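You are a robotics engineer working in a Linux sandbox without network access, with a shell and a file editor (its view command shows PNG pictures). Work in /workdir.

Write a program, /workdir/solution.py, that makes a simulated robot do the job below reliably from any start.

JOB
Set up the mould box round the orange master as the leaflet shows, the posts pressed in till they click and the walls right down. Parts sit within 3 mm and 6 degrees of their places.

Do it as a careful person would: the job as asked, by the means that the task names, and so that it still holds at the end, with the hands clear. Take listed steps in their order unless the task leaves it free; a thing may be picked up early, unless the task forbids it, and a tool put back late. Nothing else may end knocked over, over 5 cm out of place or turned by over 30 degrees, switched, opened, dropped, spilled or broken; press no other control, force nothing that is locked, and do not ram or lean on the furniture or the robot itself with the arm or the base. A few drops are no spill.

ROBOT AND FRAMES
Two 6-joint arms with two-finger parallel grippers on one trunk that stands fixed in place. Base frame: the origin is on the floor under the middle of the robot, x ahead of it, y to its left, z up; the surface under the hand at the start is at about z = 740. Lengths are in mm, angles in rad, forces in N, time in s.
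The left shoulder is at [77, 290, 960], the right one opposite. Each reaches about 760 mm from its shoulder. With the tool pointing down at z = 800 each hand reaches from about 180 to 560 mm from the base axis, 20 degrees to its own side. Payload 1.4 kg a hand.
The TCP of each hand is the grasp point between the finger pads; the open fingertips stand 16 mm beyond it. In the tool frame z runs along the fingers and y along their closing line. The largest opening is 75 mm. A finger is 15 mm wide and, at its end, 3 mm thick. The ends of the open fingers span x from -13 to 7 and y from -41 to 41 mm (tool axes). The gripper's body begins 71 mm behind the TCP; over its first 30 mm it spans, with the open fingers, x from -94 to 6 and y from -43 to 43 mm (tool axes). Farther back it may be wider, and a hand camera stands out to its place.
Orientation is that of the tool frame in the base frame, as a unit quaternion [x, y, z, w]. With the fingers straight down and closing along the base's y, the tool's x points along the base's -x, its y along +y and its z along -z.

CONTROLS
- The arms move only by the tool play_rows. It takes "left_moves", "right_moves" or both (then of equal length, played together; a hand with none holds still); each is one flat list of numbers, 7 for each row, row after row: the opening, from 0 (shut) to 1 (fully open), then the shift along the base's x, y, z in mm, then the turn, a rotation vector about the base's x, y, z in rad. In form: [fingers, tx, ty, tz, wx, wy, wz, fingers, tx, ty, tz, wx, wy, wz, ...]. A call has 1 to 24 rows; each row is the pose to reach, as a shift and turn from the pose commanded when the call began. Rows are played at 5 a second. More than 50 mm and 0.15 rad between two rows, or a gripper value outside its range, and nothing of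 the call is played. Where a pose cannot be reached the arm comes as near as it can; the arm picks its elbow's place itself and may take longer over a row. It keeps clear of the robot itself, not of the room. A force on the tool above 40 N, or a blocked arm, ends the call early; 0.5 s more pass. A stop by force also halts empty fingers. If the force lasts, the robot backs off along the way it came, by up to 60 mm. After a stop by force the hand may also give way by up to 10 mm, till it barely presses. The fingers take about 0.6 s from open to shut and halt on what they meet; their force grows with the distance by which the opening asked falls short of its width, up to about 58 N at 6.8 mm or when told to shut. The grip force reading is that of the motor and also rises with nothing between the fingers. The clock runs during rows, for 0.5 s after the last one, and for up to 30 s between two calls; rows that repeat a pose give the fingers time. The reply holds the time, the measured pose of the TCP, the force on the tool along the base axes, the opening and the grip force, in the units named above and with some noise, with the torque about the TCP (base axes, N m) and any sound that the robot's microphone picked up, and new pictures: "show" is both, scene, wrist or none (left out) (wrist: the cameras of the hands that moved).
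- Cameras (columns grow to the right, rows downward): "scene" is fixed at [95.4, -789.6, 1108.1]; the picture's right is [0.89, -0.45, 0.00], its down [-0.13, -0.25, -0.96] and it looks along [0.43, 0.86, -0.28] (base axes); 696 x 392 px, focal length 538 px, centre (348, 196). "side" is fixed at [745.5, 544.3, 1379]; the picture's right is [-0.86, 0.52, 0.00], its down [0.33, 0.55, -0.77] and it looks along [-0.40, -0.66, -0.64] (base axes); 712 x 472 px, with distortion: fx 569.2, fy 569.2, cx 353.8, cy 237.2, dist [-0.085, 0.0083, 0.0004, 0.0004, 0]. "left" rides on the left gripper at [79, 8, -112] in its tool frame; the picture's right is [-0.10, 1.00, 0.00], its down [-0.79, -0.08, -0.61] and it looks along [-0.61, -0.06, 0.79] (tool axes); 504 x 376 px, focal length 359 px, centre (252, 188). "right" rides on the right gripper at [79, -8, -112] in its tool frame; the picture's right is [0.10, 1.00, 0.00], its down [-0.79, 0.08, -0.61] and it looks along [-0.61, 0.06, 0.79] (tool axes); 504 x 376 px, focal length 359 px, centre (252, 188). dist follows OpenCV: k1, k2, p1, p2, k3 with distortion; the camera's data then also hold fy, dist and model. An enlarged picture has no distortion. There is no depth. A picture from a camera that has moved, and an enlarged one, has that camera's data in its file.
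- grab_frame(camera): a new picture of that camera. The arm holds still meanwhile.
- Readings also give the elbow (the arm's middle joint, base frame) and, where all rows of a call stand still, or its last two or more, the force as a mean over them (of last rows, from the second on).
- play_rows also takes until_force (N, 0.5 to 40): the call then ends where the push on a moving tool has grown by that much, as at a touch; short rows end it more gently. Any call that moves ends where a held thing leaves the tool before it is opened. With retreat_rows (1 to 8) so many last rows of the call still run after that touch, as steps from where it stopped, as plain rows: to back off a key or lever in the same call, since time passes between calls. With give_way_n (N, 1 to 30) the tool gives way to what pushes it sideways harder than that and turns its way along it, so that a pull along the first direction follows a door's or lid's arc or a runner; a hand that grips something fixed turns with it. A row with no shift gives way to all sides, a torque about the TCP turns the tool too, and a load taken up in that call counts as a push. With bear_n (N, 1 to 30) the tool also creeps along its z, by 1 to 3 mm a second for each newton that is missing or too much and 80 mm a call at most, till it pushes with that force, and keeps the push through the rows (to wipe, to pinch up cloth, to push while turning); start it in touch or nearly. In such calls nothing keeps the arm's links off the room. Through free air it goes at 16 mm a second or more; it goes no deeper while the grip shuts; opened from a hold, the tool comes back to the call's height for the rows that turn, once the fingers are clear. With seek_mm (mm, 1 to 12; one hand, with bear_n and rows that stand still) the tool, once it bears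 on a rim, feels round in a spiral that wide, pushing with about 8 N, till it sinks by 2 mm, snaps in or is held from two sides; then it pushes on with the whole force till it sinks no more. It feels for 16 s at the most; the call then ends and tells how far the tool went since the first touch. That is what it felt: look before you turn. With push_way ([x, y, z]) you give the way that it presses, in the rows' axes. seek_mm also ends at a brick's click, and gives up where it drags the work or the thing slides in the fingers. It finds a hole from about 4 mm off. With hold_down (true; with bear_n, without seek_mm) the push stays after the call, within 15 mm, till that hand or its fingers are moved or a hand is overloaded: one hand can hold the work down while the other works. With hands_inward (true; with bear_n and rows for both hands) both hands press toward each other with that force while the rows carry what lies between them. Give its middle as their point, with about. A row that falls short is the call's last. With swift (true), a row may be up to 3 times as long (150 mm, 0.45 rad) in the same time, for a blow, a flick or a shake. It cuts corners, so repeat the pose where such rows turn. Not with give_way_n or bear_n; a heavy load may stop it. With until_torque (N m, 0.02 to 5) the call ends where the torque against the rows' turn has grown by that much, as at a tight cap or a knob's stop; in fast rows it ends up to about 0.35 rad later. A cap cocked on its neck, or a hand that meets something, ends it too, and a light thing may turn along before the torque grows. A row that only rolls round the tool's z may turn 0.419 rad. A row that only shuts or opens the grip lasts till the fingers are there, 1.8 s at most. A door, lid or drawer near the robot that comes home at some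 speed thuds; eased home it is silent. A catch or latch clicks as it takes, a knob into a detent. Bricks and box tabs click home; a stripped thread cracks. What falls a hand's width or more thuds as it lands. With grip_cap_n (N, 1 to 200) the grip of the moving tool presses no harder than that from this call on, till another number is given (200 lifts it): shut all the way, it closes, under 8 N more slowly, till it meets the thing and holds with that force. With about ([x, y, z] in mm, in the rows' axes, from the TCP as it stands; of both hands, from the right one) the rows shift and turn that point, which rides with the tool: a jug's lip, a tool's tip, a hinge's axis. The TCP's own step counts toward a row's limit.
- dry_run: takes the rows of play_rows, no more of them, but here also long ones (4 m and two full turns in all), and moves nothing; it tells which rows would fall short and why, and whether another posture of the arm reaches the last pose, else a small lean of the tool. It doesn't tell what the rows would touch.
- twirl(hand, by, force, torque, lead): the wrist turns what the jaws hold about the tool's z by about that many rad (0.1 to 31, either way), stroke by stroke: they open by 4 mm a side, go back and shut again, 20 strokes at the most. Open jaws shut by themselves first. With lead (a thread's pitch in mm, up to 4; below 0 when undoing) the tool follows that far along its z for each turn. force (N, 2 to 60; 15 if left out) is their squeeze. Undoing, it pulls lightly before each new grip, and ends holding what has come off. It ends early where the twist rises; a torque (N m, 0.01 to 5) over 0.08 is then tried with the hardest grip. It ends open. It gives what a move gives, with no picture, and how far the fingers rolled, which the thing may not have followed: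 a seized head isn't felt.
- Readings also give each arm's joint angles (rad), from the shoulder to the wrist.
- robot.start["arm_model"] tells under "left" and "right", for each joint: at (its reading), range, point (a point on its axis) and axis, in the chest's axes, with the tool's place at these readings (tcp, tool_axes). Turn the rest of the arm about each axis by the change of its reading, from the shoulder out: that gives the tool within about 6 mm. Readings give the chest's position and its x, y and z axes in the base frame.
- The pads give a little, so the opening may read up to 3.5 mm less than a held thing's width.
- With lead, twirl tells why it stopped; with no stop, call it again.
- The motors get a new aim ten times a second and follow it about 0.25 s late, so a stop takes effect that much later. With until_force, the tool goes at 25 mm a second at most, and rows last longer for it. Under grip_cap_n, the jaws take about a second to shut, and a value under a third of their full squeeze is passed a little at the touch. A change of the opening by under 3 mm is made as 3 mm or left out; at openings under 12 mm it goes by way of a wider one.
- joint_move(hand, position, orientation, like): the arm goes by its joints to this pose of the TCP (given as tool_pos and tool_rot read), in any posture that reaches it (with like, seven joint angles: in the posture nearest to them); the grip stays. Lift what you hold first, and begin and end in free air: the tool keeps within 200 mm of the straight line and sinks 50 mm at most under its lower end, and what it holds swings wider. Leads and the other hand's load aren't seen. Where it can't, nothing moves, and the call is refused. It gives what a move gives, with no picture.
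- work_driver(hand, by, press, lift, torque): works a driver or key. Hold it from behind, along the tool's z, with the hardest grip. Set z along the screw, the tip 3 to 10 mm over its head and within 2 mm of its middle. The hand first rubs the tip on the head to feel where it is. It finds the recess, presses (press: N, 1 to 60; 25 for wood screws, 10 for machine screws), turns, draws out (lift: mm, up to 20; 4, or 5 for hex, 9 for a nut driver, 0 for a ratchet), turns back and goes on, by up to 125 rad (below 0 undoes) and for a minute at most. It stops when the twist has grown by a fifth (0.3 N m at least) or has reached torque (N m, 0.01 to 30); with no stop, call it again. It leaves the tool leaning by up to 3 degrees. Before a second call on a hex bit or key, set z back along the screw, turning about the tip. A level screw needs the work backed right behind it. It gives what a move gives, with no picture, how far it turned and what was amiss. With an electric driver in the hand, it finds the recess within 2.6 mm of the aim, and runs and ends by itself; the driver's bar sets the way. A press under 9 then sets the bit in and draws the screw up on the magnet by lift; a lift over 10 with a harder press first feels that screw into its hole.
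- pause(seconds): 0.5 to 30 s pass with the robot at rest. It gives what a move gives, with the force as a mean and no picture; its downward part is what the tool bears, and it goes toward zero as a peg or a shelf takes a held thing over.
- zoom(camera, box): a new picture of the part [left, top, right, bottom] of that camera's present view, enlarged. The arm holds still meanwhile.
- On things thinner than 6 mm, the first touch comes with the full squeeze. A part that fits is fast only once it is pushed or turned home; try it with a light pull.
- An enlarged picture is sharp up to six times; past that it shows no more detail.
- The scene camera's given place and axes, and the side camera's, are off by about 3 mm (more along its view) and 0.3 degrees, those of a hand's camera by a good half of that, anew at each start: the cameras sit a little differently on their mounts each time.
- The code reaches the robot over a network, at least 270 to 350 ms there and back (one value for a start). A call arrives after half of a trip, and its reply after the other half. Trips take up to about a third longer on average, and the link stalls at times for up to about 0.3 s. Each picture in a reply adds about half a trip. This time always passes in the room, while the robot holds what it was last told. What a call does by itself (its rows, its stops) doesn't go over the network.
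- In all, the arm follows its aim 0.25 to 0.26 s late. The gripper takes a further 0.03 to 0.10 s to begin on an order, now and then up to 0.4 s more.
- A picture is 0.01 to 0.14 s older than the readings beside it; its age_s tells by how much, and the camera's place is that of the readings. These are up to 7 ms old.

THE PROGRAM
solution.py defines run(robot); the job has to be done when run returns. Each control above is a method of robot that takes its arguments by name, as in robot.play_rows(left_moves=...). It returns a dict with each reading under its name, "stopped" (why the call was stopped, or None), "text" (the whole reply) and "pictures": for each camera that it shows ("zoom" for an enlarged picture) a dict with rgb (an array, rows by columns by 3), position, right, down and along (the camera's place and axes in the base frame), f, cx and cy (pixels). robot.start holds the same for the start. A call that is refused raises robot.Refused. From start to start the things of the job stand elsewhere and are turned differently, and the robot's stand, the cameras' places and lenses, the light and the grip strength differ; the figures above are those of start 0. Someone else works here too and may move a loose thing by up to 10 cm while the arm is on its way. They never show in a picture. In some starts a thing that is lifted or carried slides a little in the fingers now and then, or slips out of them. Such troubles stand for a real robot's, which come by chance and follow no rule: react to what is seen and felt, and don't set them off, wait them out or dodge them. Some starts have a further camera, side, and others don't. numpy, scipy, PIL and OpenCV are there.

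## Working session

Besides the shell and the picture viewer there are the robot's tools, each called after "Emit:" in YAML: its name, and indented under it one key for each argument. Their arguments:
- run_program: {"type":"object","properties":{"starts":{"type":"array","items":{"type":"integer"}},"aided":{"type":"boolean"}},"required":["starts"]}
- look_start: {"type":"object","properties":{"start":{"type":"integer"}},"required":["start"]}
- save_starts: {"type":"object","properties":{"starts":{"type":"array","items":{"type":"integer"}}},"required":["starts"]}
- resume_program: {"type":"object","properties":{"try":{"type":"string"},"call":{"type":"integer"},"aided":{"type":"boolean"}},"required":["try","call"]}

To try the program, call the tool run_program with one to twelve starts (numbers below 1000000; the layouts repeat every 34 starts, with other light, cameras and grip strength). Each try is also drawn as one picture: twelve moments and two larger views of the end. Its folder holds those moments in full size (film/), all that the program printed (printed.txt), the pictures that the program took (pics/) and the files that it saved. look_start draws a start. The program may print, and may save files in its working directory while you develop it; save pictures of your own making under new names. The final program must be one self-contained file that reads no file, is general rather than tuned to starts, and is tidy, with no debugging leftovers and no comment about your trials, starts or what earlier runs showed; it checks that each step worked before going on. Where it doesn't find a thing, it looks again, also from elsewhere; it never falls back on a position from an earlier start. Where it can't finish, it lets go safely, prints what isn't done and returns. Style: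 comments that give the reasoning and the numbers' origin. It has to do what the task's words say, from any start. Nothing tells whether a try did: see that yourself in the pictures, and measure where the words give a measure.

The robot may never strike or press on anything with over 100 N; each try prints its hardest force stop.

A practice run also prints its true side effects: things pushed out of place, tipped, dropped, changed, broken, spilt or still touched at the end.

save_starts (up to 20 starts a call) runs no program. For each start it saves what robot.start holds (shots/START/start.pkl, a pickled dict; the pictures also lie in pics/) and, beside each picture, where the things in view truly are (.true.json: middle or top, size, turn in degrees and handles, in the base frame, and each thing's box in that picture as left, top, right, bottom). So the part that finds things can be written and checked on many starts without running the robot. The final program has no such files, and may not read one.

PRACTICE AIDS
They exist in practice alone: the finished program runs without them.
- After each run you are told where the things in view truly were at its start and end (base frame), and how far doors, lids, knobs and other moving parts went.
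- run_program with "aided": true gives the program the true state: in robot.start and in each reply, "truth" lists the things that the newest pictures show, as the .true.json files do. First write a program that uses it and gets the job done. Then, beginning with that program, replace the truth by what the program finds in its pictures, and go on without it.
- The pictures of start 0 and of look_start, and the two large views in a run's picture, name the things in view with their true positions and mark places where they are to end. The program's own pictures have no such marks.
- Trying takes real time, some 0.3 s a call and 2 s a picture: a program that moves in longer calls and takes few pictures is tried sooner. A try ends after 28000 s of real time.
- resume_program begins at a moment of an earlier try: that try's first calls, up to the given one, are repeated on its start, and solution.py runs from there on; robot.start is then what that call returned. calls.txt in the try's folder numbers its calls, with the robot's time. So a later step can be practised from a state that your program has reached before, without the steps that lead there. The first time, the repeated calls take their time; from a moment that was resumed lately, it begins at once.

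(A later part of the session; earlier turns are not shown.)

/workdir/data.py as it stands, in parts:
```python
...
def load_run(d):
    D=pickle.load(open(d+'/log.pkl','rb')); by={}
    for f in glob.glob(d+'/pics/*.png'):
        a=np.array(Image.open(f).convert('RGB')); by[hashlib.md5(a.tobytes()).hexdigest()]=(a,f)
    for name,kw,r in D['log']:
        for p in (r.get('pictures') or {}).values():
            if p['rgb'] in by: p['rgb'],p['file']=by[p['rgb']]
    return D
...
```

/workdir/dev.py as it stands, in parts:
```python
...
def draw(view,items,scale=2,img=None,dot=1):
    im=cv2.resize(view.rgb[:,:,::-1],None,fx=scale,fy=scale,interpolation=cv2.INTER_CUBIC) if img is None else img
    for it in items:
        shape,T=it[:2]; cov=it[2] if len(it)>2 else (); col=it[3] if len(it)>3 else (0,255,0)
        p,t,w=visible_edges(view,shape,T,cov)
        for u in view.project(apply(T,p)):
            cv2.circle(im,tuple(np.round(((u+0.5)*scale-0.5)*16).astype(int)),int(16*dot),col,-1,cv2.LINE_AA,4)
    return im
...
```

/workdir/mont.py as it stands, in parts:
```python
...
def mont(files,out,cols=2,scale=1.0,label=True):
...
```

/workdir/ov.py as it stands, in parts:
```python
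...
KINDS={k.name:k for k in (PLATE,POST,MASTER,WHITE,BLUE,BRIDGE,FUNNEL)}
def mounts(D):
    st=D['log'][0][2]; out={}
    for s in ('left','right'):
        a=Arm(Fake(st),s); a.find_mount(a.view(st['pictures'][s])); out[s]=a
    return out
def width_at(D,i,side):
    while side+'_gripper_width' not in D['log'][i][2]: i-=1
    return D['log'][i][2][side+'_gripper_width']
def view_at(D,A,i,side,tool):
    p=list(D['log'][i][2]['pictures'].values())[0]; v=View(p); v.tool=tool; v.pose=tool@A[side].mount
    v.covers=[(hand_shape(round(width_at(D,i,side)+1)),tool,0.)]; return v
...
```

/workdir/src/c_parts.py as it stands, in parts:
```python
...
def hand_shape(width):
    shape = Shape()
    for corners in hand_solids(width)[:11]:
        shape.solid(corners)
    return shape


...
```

View /workdir/runs/013_start40/film.png

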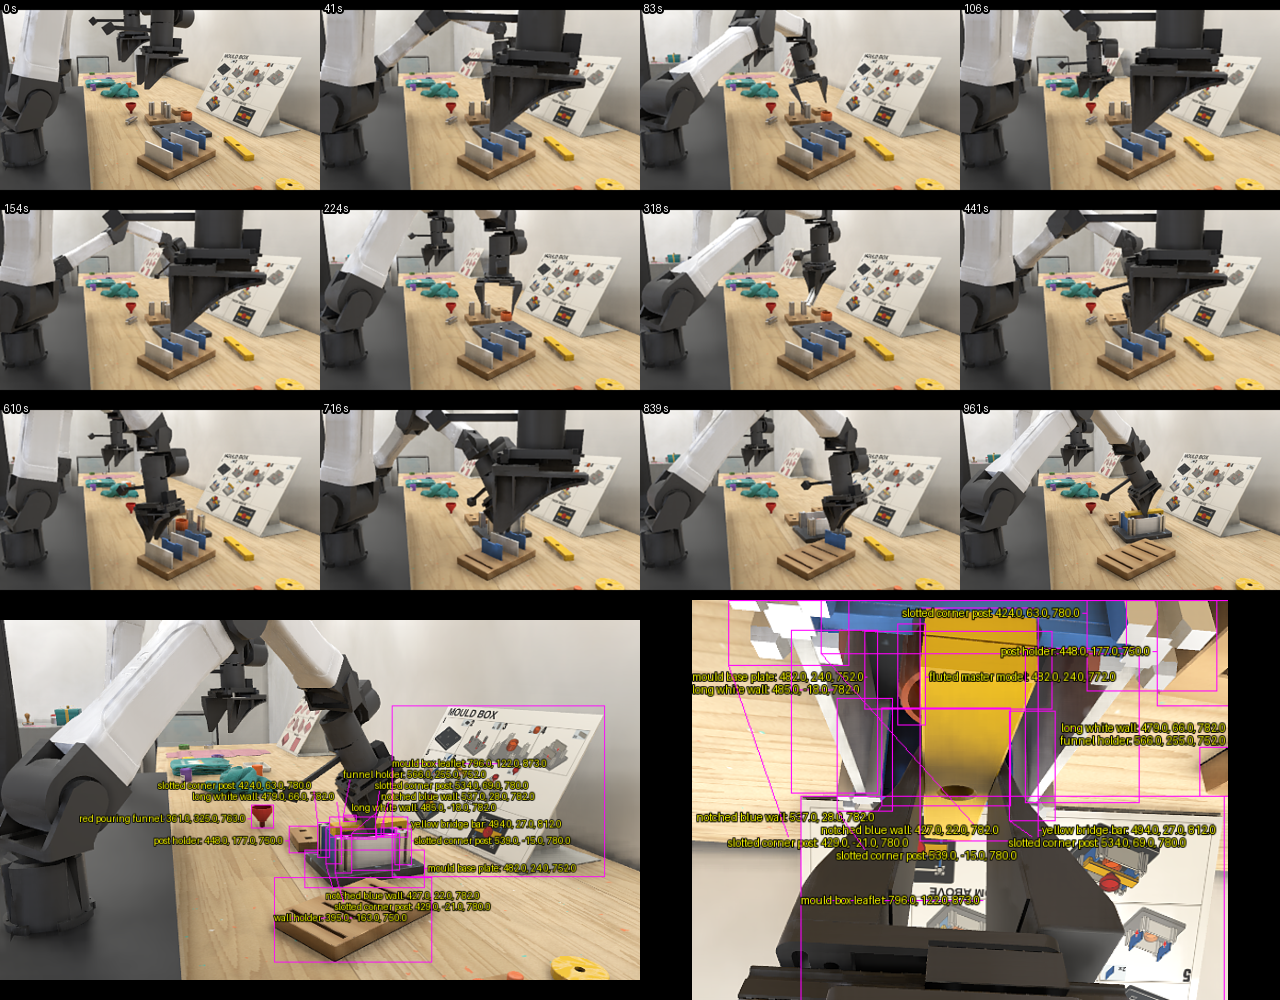

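```bash
cd /workdir && cat data.py dev.py t19.py; cat runs/013_start40/printed.txt; python3 nl.py runs/013_start40 | tail -120
```

```text
from feas import *
class Fake:
    def __init__(s,start): s.start=start
def load_run(d):
    D=pickle.load(open(d+'/log.pkl','rb')); by={}
    for f in glob.glob(d+'/pics/*.png'):
        a=np.array(Image.open(f).convert('RGB')); by[hashlib.md5(a.tobytes()).hexdigest()]=(a,f)
    for name,kw,r in D['log']:
        for p in (r.get('pictures') or {}).values():
            if p['rgb'] in by: p['rgb'],p['file']=by[p['rgb']]
    return D
def all_truth(D):
    seen={}
    for name,kw,r in D['log']:
        for t in r.get('truth') or []:
            if 'size' in t: seen[(t['name'],tuple(np.round(np.array(t['centre'])/8)))]=t
    out=[]
    for t in seen.values():
        if not any(o['name']==t['name'] and np.linalg.norm(np.subtract(o['centre'],t['centre']))<5 for o in out): out.append(t)
    return out
RUNS=sorted(glob.glob('runs/00[89]_start*'))
def setup(d):
    D=load_run(d); rob=Fake(D['log'][0][2]); arms={s:Arm(rob,s) for s in('left','right')}
    cal=pickle.load(open('cals.pkl','rb'))[d]
    for s,a in arms.items(): a.true.offsets,a.mount=cal[s]
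    pics=[(kw['camera'],r['pictures'][kw['camera']]) for n,kw,r in D['log'] if n=='grab_frame']
    views=[arms[c].view(p) for c,p in pics]
    things=true_things(all_truth(D)); P=[t for t in things if t.kind is PLATE][0].T
    rng=np.random.default_rng(0)
    Q=max((fit(views[6],PLATE.shape,nudged(P,rng.normal(size=3)*[6,6,0],np.zeros(3)),(20,20,.1,.01,.01,4),12) for r in range(12)),key=lambda x:x[1])[0]
    for t in things: t.T=Q@inv(P)@t.T
    return arms,views,things
RUNS=[r for r in RUNS if not r.endswith('45')]
import json,glob,pickle,hashlib,os,sys,time
from PIL import Image
from mont import mont
def load_src(*names):
    for n in (names or [f for f in sorted(glob.glob('/workdir/src/[a-z]_*.py'))]):
        exec(compile(open(n).read(),n,'exec'),globals())
load_src()
np.set_printoptions(precision=2,suppress=True,linewidth=190)
def load_pic(f):
    p=json.load(open(f[:-4]+'.json')); p['rgb']=np.array(Image.open(f).convert('RGB')); return p
def draw(view,items,scale=2,img=None,dot=1):
    im=cv2.resize(view.rgb[:,:,::-1],None,fx=scale,fy=scale,interpolation=cv2.INTER_CUBIC) if img is None else img
    for it in items:
        shape,T=it[:2]; cov=it[2] if len(it)>2 else (); col=it[3] if len(it)>3 else (0,255,0)
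        p,t,w=visible_edges(view,shape,T,cov)
        for u in view.project(apply(T,p)):
            cv2.circle(im,tuple(np.round(((u+0.5)*scale-0.5)*16).astype(int)),int(16*dot),col,-1,cv2.LINE_AA,4)
    return im
def shape_fit(make,par,views,Ts,free,schedule=((12,2.0),(8,1.5),(4,1.0),(2.5,0.7),(2,0.7),(1.5,0.7)),prior=(30,0.1),covers=None,verbose=True):
    """fit shape parameters and one pose per view"""
    par=dict(par); Ts=[T.copy() for T in Ts]; n=len(free); T0=[T.copy() for T in Ts]; p0=dict(par)
    for reach,sigma in schedule:
        S=make(**par); D=[make(**dict(par,**{k:par[k]+1e-3})) for k in free]
        data=[]
        for i,(v,T) in enumerate(zip(views,Ts)):
            eye=apply(inv(T),v.pose[:3,3]); P,Tn,W=S.edges(eye)
            p,t,w=visible_edges(v,S,T,covers[i] if covers else ())
            if len(p)==0: data.append(None); continue
            idx=np.array([np.abs(P-x).sum(1).argmin() for x in p])
            loc,px,nr=outline(v,T,p,t); J=twist_rows(v,loc,nr,T[:3,3])
            Js=np.stack([(J[:,:3]*((d.edges(eye)[0][idx]-p)@T[:3,:3].T/1e-3)).sum(1) for d in D],1) if n else np.zeros((len(p),0))
            data.append((J,Js,w,*edge_candidates(v,px,nr,reach,sigma)))
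        N=n+6*len(Ts); x=np.zeros(N)
        for width in np.geomspace(reach*0.6,max(reach*0.25,0.5),5):
            H=np.zeros((N,N)); g=np.zeros(N); sup=[]
            H[np.arange(n),np.arange(n)]=1/3.0**2; g[:n]=[(p0[k]-par[k])/9 for k in free]
            for i,d in enumerate(data):
                s=slice(n+6*i,n+6*i+6); L=np.diag([prior[0]**-2.]*3+[prior[1]**-2.]*3); H[s,s]+=L; g[s]+=L@np.r_[gap(Ts[i],T0[i])]
                if d is None: sup.append(0); continue
                J,Js,w,o,st=d; ix=np.r_[np.arange(n),np.arange(N)[s]]; A=np.c_[Js,J]
                m,c=soft_match(o,st,A@x[ix],width); ww=w*c/width**2
                H[np.ix_(ix,ix)]+=A.T@(A*ww[:,None]); g[ix]+=A.T@(ww*m); sup.append((c*w).sum()/w.sum())
            x=np.linalg.solve(H,g)
        for k,d in zip(free,x[:n]): par[k]+=d
        Ts=[nudged(T,x[n+6*i:n+6*i+3],x[n+6*i+3:n+6*i+6]) for i,T in enumerate(Ts)]
    if verbose: print({k:round(float(par[k]),2) for k in free},'sd',np.sqrt(np.diag(np.linalg.inv(H)))[:n],'support',np.array(sup))
    return par,Ts,np.array(sup)
from ov import *
D=load_run('runs/013_start40'); A=mounts(D)
H=[n for n in D['notes'] if n[1]=='held' and n[3] in('white wall','blue wall','bridge')]
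last=None; ims=[]
for n in H:
    i,_,side,name,sup,old,new,tool=n; k=KINDS[name]
    g=max([m for m in D['notes'] if m[1]=='gripped' and m[0]<i],key=lambda m:m[0])
    if g[0]!=last: last=g[0]; nominal=cur=old; print(name,side)
    v=view_at(D,A,i,side,tool)
    others=[tool@pose(rot([0,a*DEG,0]),[x,0,z])@cur for x in(-3,0,3) for z in(-4,0,4) for a in (0,)]
    T,s=best_fit(v,k.shape,tool@cur,others,(3,1,3,1.5,5,1.5),4,(),tool[:3,:3])
    sh,tn=gap(nominal,inv(tool)@T)
    tr=[t for t in D['log'][i][2]['truth'] if name.split()[0] in t['name'] and t['centre'][2]>778]
    tr=min(tr,key=lambda t:np.linalg.norm(t['centre']-apply(T,k.middle))) if tr else None
    print(i,'%.2f'%s,sh,tn/DEG,None if tr is None else apply(T,k.middle)-tr['centre'])
    if i in(401,406,479,563,595,601): ims.append(draw(v,[(k.shape,T,v.covers)],1.3))
    if i<g[0]+4: cur=inv(tool)@T
mont(ims,'pics/m.png',3)
cal 14 [1.  0.9 0.7 0.9 1.2 1.2 0.9 0.9 0.8 1.  1.  0.9 1.1 1.1] [array([-0.3,  0.2, -0.2, -1.3,  1.1, -0.8]), array([-0.5,  0.5, -0.2,  2.6,  0.1, -1.6])]
15 things
TROUBLE the bridge didn't go in 642
built 9
cpu 48 s, wall 571 s, 641 calls {'play_rows': [300, 347.9], 'joint_move': [2, 0.5], 'grab_frame': [139, 78.6], 'zoom': [200, 95.2]}
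491 held white wall 0.81 [ 0.  -0.   0.2 -0.   0.1  0. ]
492 plate l 0.68 [-0.3 -0.8  0.1 -0.  -0.  -0.1]
492 hover [-0.2  1.2 -0.2 -0.3  0.1  0.2]
493 sunk0 [-0.6  1.3 54.1 -0.3  0.1  0.5]
494 press 2 [-4.  -1.3 38.8 -0.2  0.9 -0.1] [0.6, 0.8, 1.0] []
495 held white wall 0.83 [-0.8  0.  -0.3  0.  -0.8 -0.1]
496 plate l 0.63 [-1.3 -1.6 -0.5  0.2 -0.1 -0. ]
496 sunk [-2.   0.5 39.8 -0.5  0.3 -0. ]
497 press 0 [-0.5 -0.3  0.1 -0.5  0.1  0.1] [1.0, 0.3, 1.5] []
498 press 3 [-1.5 -0.1 -1.  -0.2  0.2 -0. ] [-1.5, 1.5, 4.1] []
500 held white wall 0.00 [ 0.  0.  0.  0. -0.  0.]
501 held white wall 0.73 [ 9.3  0.1 -8.1  0.9  4.9  0.6]
502 plate l 0.59 [ 0.3 -0.4  0.2  0.   0.   0.2]
502 pressed [-12.5   0.4   1.2  -0.8   4.9  -1. ] False
507 plate l 0.64 [ 0.3  0.5  0.8 -0.1 -0.1 -0. ]
508 placed white wall 0.86 [ 0.1 -0.4 -0.9 -0.5 -0.3 -0.1]
508 move blue wall left 3.9 tilt 36 [55.  0.]
512 take left blue wall [ 5.1 -7.5  0.9 -0.   0.  -0.5] 23.0
514 near 0.78 [-0.1  3.1  3.1]
515 landed [ 0.7 -0.5 -0.5 -0.2 -0.1  0.3]
516 gripped 3.9 [ 0.5 -0.6 -0.  -0.1 -0.1 -0.1]
518 held blue wall 0.82 [ 1.   0.1 -1.5 -0.3  1.1  0. ]
520 held blue wall 0.79 [-2.9 -0.2  0.6  0.1 -2.3 -0.3]
521 plate l 0.68 [ 1.4  0.2 -2.7 -0.5 -0.2 -0.6]
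523 held blue wall 0.77 [ 0.2  0.  -0.2  0.   0.  -0. ]
524 plate l 0.63 [-2.1 -2.  -0.7  0.1 -0.  -0.1]
524 hover [-4.5  3.4  0.7 -0.1  0.1  0.3]
528 held blue wall 0.78 [-0.2 -0.   0.1  0.  -0.1  0.1]
529 plate l 0.68 [ 1.   1.3  0.7 -0.1 -0.   0.2]
529 hover [ 1.6 -1.9 -0.4 -0.6 -0.7 -0.5]
535 held blue wall 0.75 [-0.3  0.1 -0.3 -0.  -0.4 -0.2]
536 plate l 0.66 [ 1.1  1.   0.5  0.  -0.1  0.2]
536 hover [-0.2 -1.  -0.7 -0.4 -0.9  0.4]
537 sunk0 [ 0.4  0.2 54.  -0.6 -1.4  0.4]
538 press 2 [ 1.7 -2.5 39.1 -0.5 -0.2 -0.1] [0.0, -0.8, 1.5] []
539 held blue wall 0.85 [ 2.9 -0.  -1.3  0.1  1.8  0.2]
540 plate l 0.63 [-1.6 -0.2 -0.9  0.2 -0.  -0.1]
540 sunk [-1.7 -0.8 39.4 -0.4  1.4 -0.3]
541 press 0 [-1.  -0.3  0.6 -0.4  0.2  0.3] [3.5, -1.4, 3.8] []
542 press 3 [-0.3 -1.1  0.2 -0.2  0.1  0.1] [3.3, -1.6, 3.4] []
544 held blue wall 0.00 [ 0.  0.  0. -0. -0. -0.]
545 held blue wall 0.63 [ 9.6  0.2 -8.3  0.9  6.   0.9]
546 plate l 0.62 [-0.  -0.9  0.9 -0.1 -0.   0.1]
546 pressed [-13.3  -0.1   1.   -0.2   6.1  -1.3] False
551 plate l 0.61 [ 0.5  0.2 -0.   0.1  0.  -0. ]
552 placed blue wall 0.75 [ 0.1  0.7  0.  -0.2  0.1 -0. ]
552 move blue wall right 2.1 tilt 12 [-55.   0.]
557 take right blue wall [-2.  -1.2 -0.5 -0.   0.  -0.1] 23.0
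559 near 0.76 [ 0.8 -1.7  1.1]
560 landed [ 0.2 -0.5  0.3 -0.1 -0.  -0.3]
561 gripped 4.1 [ 0.3 -0.4  0.8 -0.1  0.  -0.1]
563 held blue wall 0.67 [-1.1  0.2  1.7  0.   0.6 -0.4]
566 held blue wall 0.72 [-1.2 -0.3 -1.7  0.  -1.6  0.5]
567 plate r 0.60 [0.8 2.6 1.4 0.1 0.  0.2]
569 held blue wall 0.71 [ 0.1  0.  -0.5 -0.1 -0.1  0.1]
570 plate r 0.60 [ 0.2 -1.2  0.5 -0.2  0.1  0. ]
570 hover [ 0.9 -0.5 -0.7 -0.1 -0.2 -0.5]
571 sunk0 [-0.2  0.7 50.9  0.2 -0.1 -0.2]
572 press 2 [-0.4  0.6 38.4  0.4  0.1 -0. ] [-0.4, 1.1, 1.3] []
573 held blue wall 0.70 [ 1.1 -0.  -0.5 -0.   0.7 -0.1]
574 plate r 0.59 [ 0.4 -1.7  0.1 -0.1 -0.  -0.2]
574 sunk [-0.1  0.9 38.7  0.4  0.7  0.3]
575 press 0 [-0.4  0.8 -0.2  0.1  0.2 -0. ] [-0.4, -0.2, 1.3] []
576 press 3 [ 1.   0.9 -0.4 -0.   0.1  0.1] [-1.1, -0.4, 2.7] []
578 held blue wall 0.71 [ 0.1  0.  -0.2  0.1 -0.1 -0.4]
579 plate r 0.58 [-0.7 -0.6  0.9  0.1  0.1 -0.1]
579 pressed [ 1.2  0.3 -0.4 -0.4  0.1  0.7] False
584 plate r 0.54 [ 1.   0.6  0.2 -0.1 -0.2  0. ]
585 placed blue wall 0.74 [-0.1  0.6 -0.8  0.1  0.1  0.3]
585 move bridge right 5.1 tilt 30 [0. 0.]
589 take right bridge [ 0.6  0.1 -1.2  0.   0.   0.1] 44.0
591 near 0.89 [0.1 0.5 0.5]
592 landed [ 0.5  0.  -0.5  0.1 -0.3  0. ]
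593 gripped 25.3 [ 0.3  1.1  2.9  0.1 -0.1  0. ]
595 held bridge 0.61 [ 2.3 -0.6 -5.6  0.6 -0.8 -0.2]
598 held bridge 0.60 [ 0.5 -0.4 -1.1  0.4  0.2 -0. ]
599 plate r 0.67 [-3.5 -0.7 -1.6 -0.3  0.2 -0.1]
601 held bridge 0.62 [ 0.  -0.  -0.1  0.   0.   0. ]
602 plate r 0.63 [-0.   0.   0.1 -0.2  0.1 -0. ]
602 hover [-1.8 -2.5 -0.2 -0.1  0.3 -0.1]
608 held bridge 0.62 [ 0.  -0.  -0.   0.1  0.1 -0.1]
609 plate r 0.64 [ 0.3 -0.3  0.5  0.1  0.  -0.1]
609 hover [-0.7 -0.3 -0.1  0.   0.3  0.1]
610 sunk0 [0.9 0.5 9.1 0.6 0.1 0.1]
611 press 2 [ 0.2  1.2  8.1  0.2 -0.2  0.1] [1.3, 1.0, 8.4] []
612 held bridge 0.60 [ 0.1  0.  -0.  -0.1  0.3  0.1]
613 plate r 0.65 [-1.2  0.6 -1.7 -0.1  0.1  0.1]
613 sunk [ 1.1  0.4  9.7  0.4  0.  -0. ]
615 held bridge 0.63 [ 0.1  0.  -0.1  0.   0.1 -0.1]
616 plate r 0.65 [ 0.8 -0.1  2.3  0.  -0.1 -0.1]
616 hover [-0.1 -0.1  0.1  0.   0.   0.1]
617 sunk0 [ 0.7  1.1  8.6  0.2 -0.5  0.1]
618 press 2 [ 1.7 -0.4  8.5  0.3 -0.5 -0.1] [0.0, 0.1, 7.1] []
619 held bridge 0.63 [ 0. -0.  0.  0.  0. -0.]
620 plate r 0.65 [-0.2 -1.  -2.2  0.   0.2 -0.1]
620 sunk [ 1.7  0.6 10.8  0.2 -0.6 -0. ]
622 held bridge 0.61 [ 0. -0. -0. -0.  0.  0.]
623 plate r 0.65 [ 1.  -0.3  1.6  0.1 -0.1 -0.1]
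623 hover [ 0.3 -0.2  0.1 -0.1 -0.1  0.1]
624 sunk0 [ 1.3  1.4  9.8  0.3 -0.6  0.1]
625 press 2 [ 0.5  0.9  8.1  0.2 -0.3  0.2] [0.0, 0.1, 7.0] []
626 held bridge 0.63 [ 0.   0.   0.  -0.   0.1  0. ]
627 plate r 0.64 [-0.8 -0.1 -2.  -0.   0.2  0. ]
627 sunk [ 1.1  1.  10.1  0.3 -0.4  0.1]
629 held bridge 0.62 [ 0.   0.  -0.1 -0.   0.  -0. ]
630 plate r 0.62 [ 1.1 -0.   1.9 -0.  -0.1 -0. ]
630 hover [ 0.3 -0.8  0.1 -0.   0.1  0.1]
631 sunk0 [ 0.8  1.5  9.3  0.4 -0.3  0.2]
632 press 2 [ 0.5  1.3  8.3  0.3 -0.3  0.2] [-0.3, -1.3, 7.0] []
633 held bridge 0.63 [ 0.  -0.   0.   0.1  0.1 -0.1]
634 plate r 0.65 [-1.3  0.  -1.7 -0.1  0.1  0. ]
634 sunk [ 1.7  1.1 10.   0.3 -0.3  0.2]
636 held bridge 0.64 [ 0.1 -0.  -0.1 -0.1  0.   0. ]
637 plate r 0.60 [ 0.8  0.4  2.4  0.1 -0.2  0. ]
637 hover [ 0.5 -0.5 -0.   0.   0.1 -0. ]
638 sunk0 [ 2.   0.8  9.3  0.5 -0.5 -0. ]
639 press 2 [ 1.5  0.8  8.7  0.5 -0.4  0.1] [-2.1, -2.0, 8.2] []
640 held bridge 0.62 [ 0.   0.  -0.  -0.   0.1  0. ]
641 plate r 0.65 [-1.  -0.1 -2.3 -0.1  0.2  0.1]
641 sunk [ 2.2  0.8 11.   0.6 -0.5  0.1]
```

```bash
cd /workdir && export OMP_NUM_THREADS=1 OPENBLAS_NUM_THREADS=1 && cat > t20.py <<'E'
from ov import *
D=load_run('runs/013_start40'); A=mounts(D)
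ims=[]
for i in (401,479,518,563):
    n=[n for n in D['notes'] if n[0]==i and n[1]=='held']
    if not n: continue
    n=n[0]; v=view_at(D,A,i,n[2],n[7]); k=KINDS[n[3]]
    cov=[(hand_shape(round(width_at(D,i,n[2])+5)),n[7],0.)]
    ims.append(draw(v,[(k.shape,n[7]@n[6],cov)],1.5))
mont(ims,'pics/m.png',2)
E
python3 t20.py
```

```text
(no output)
```

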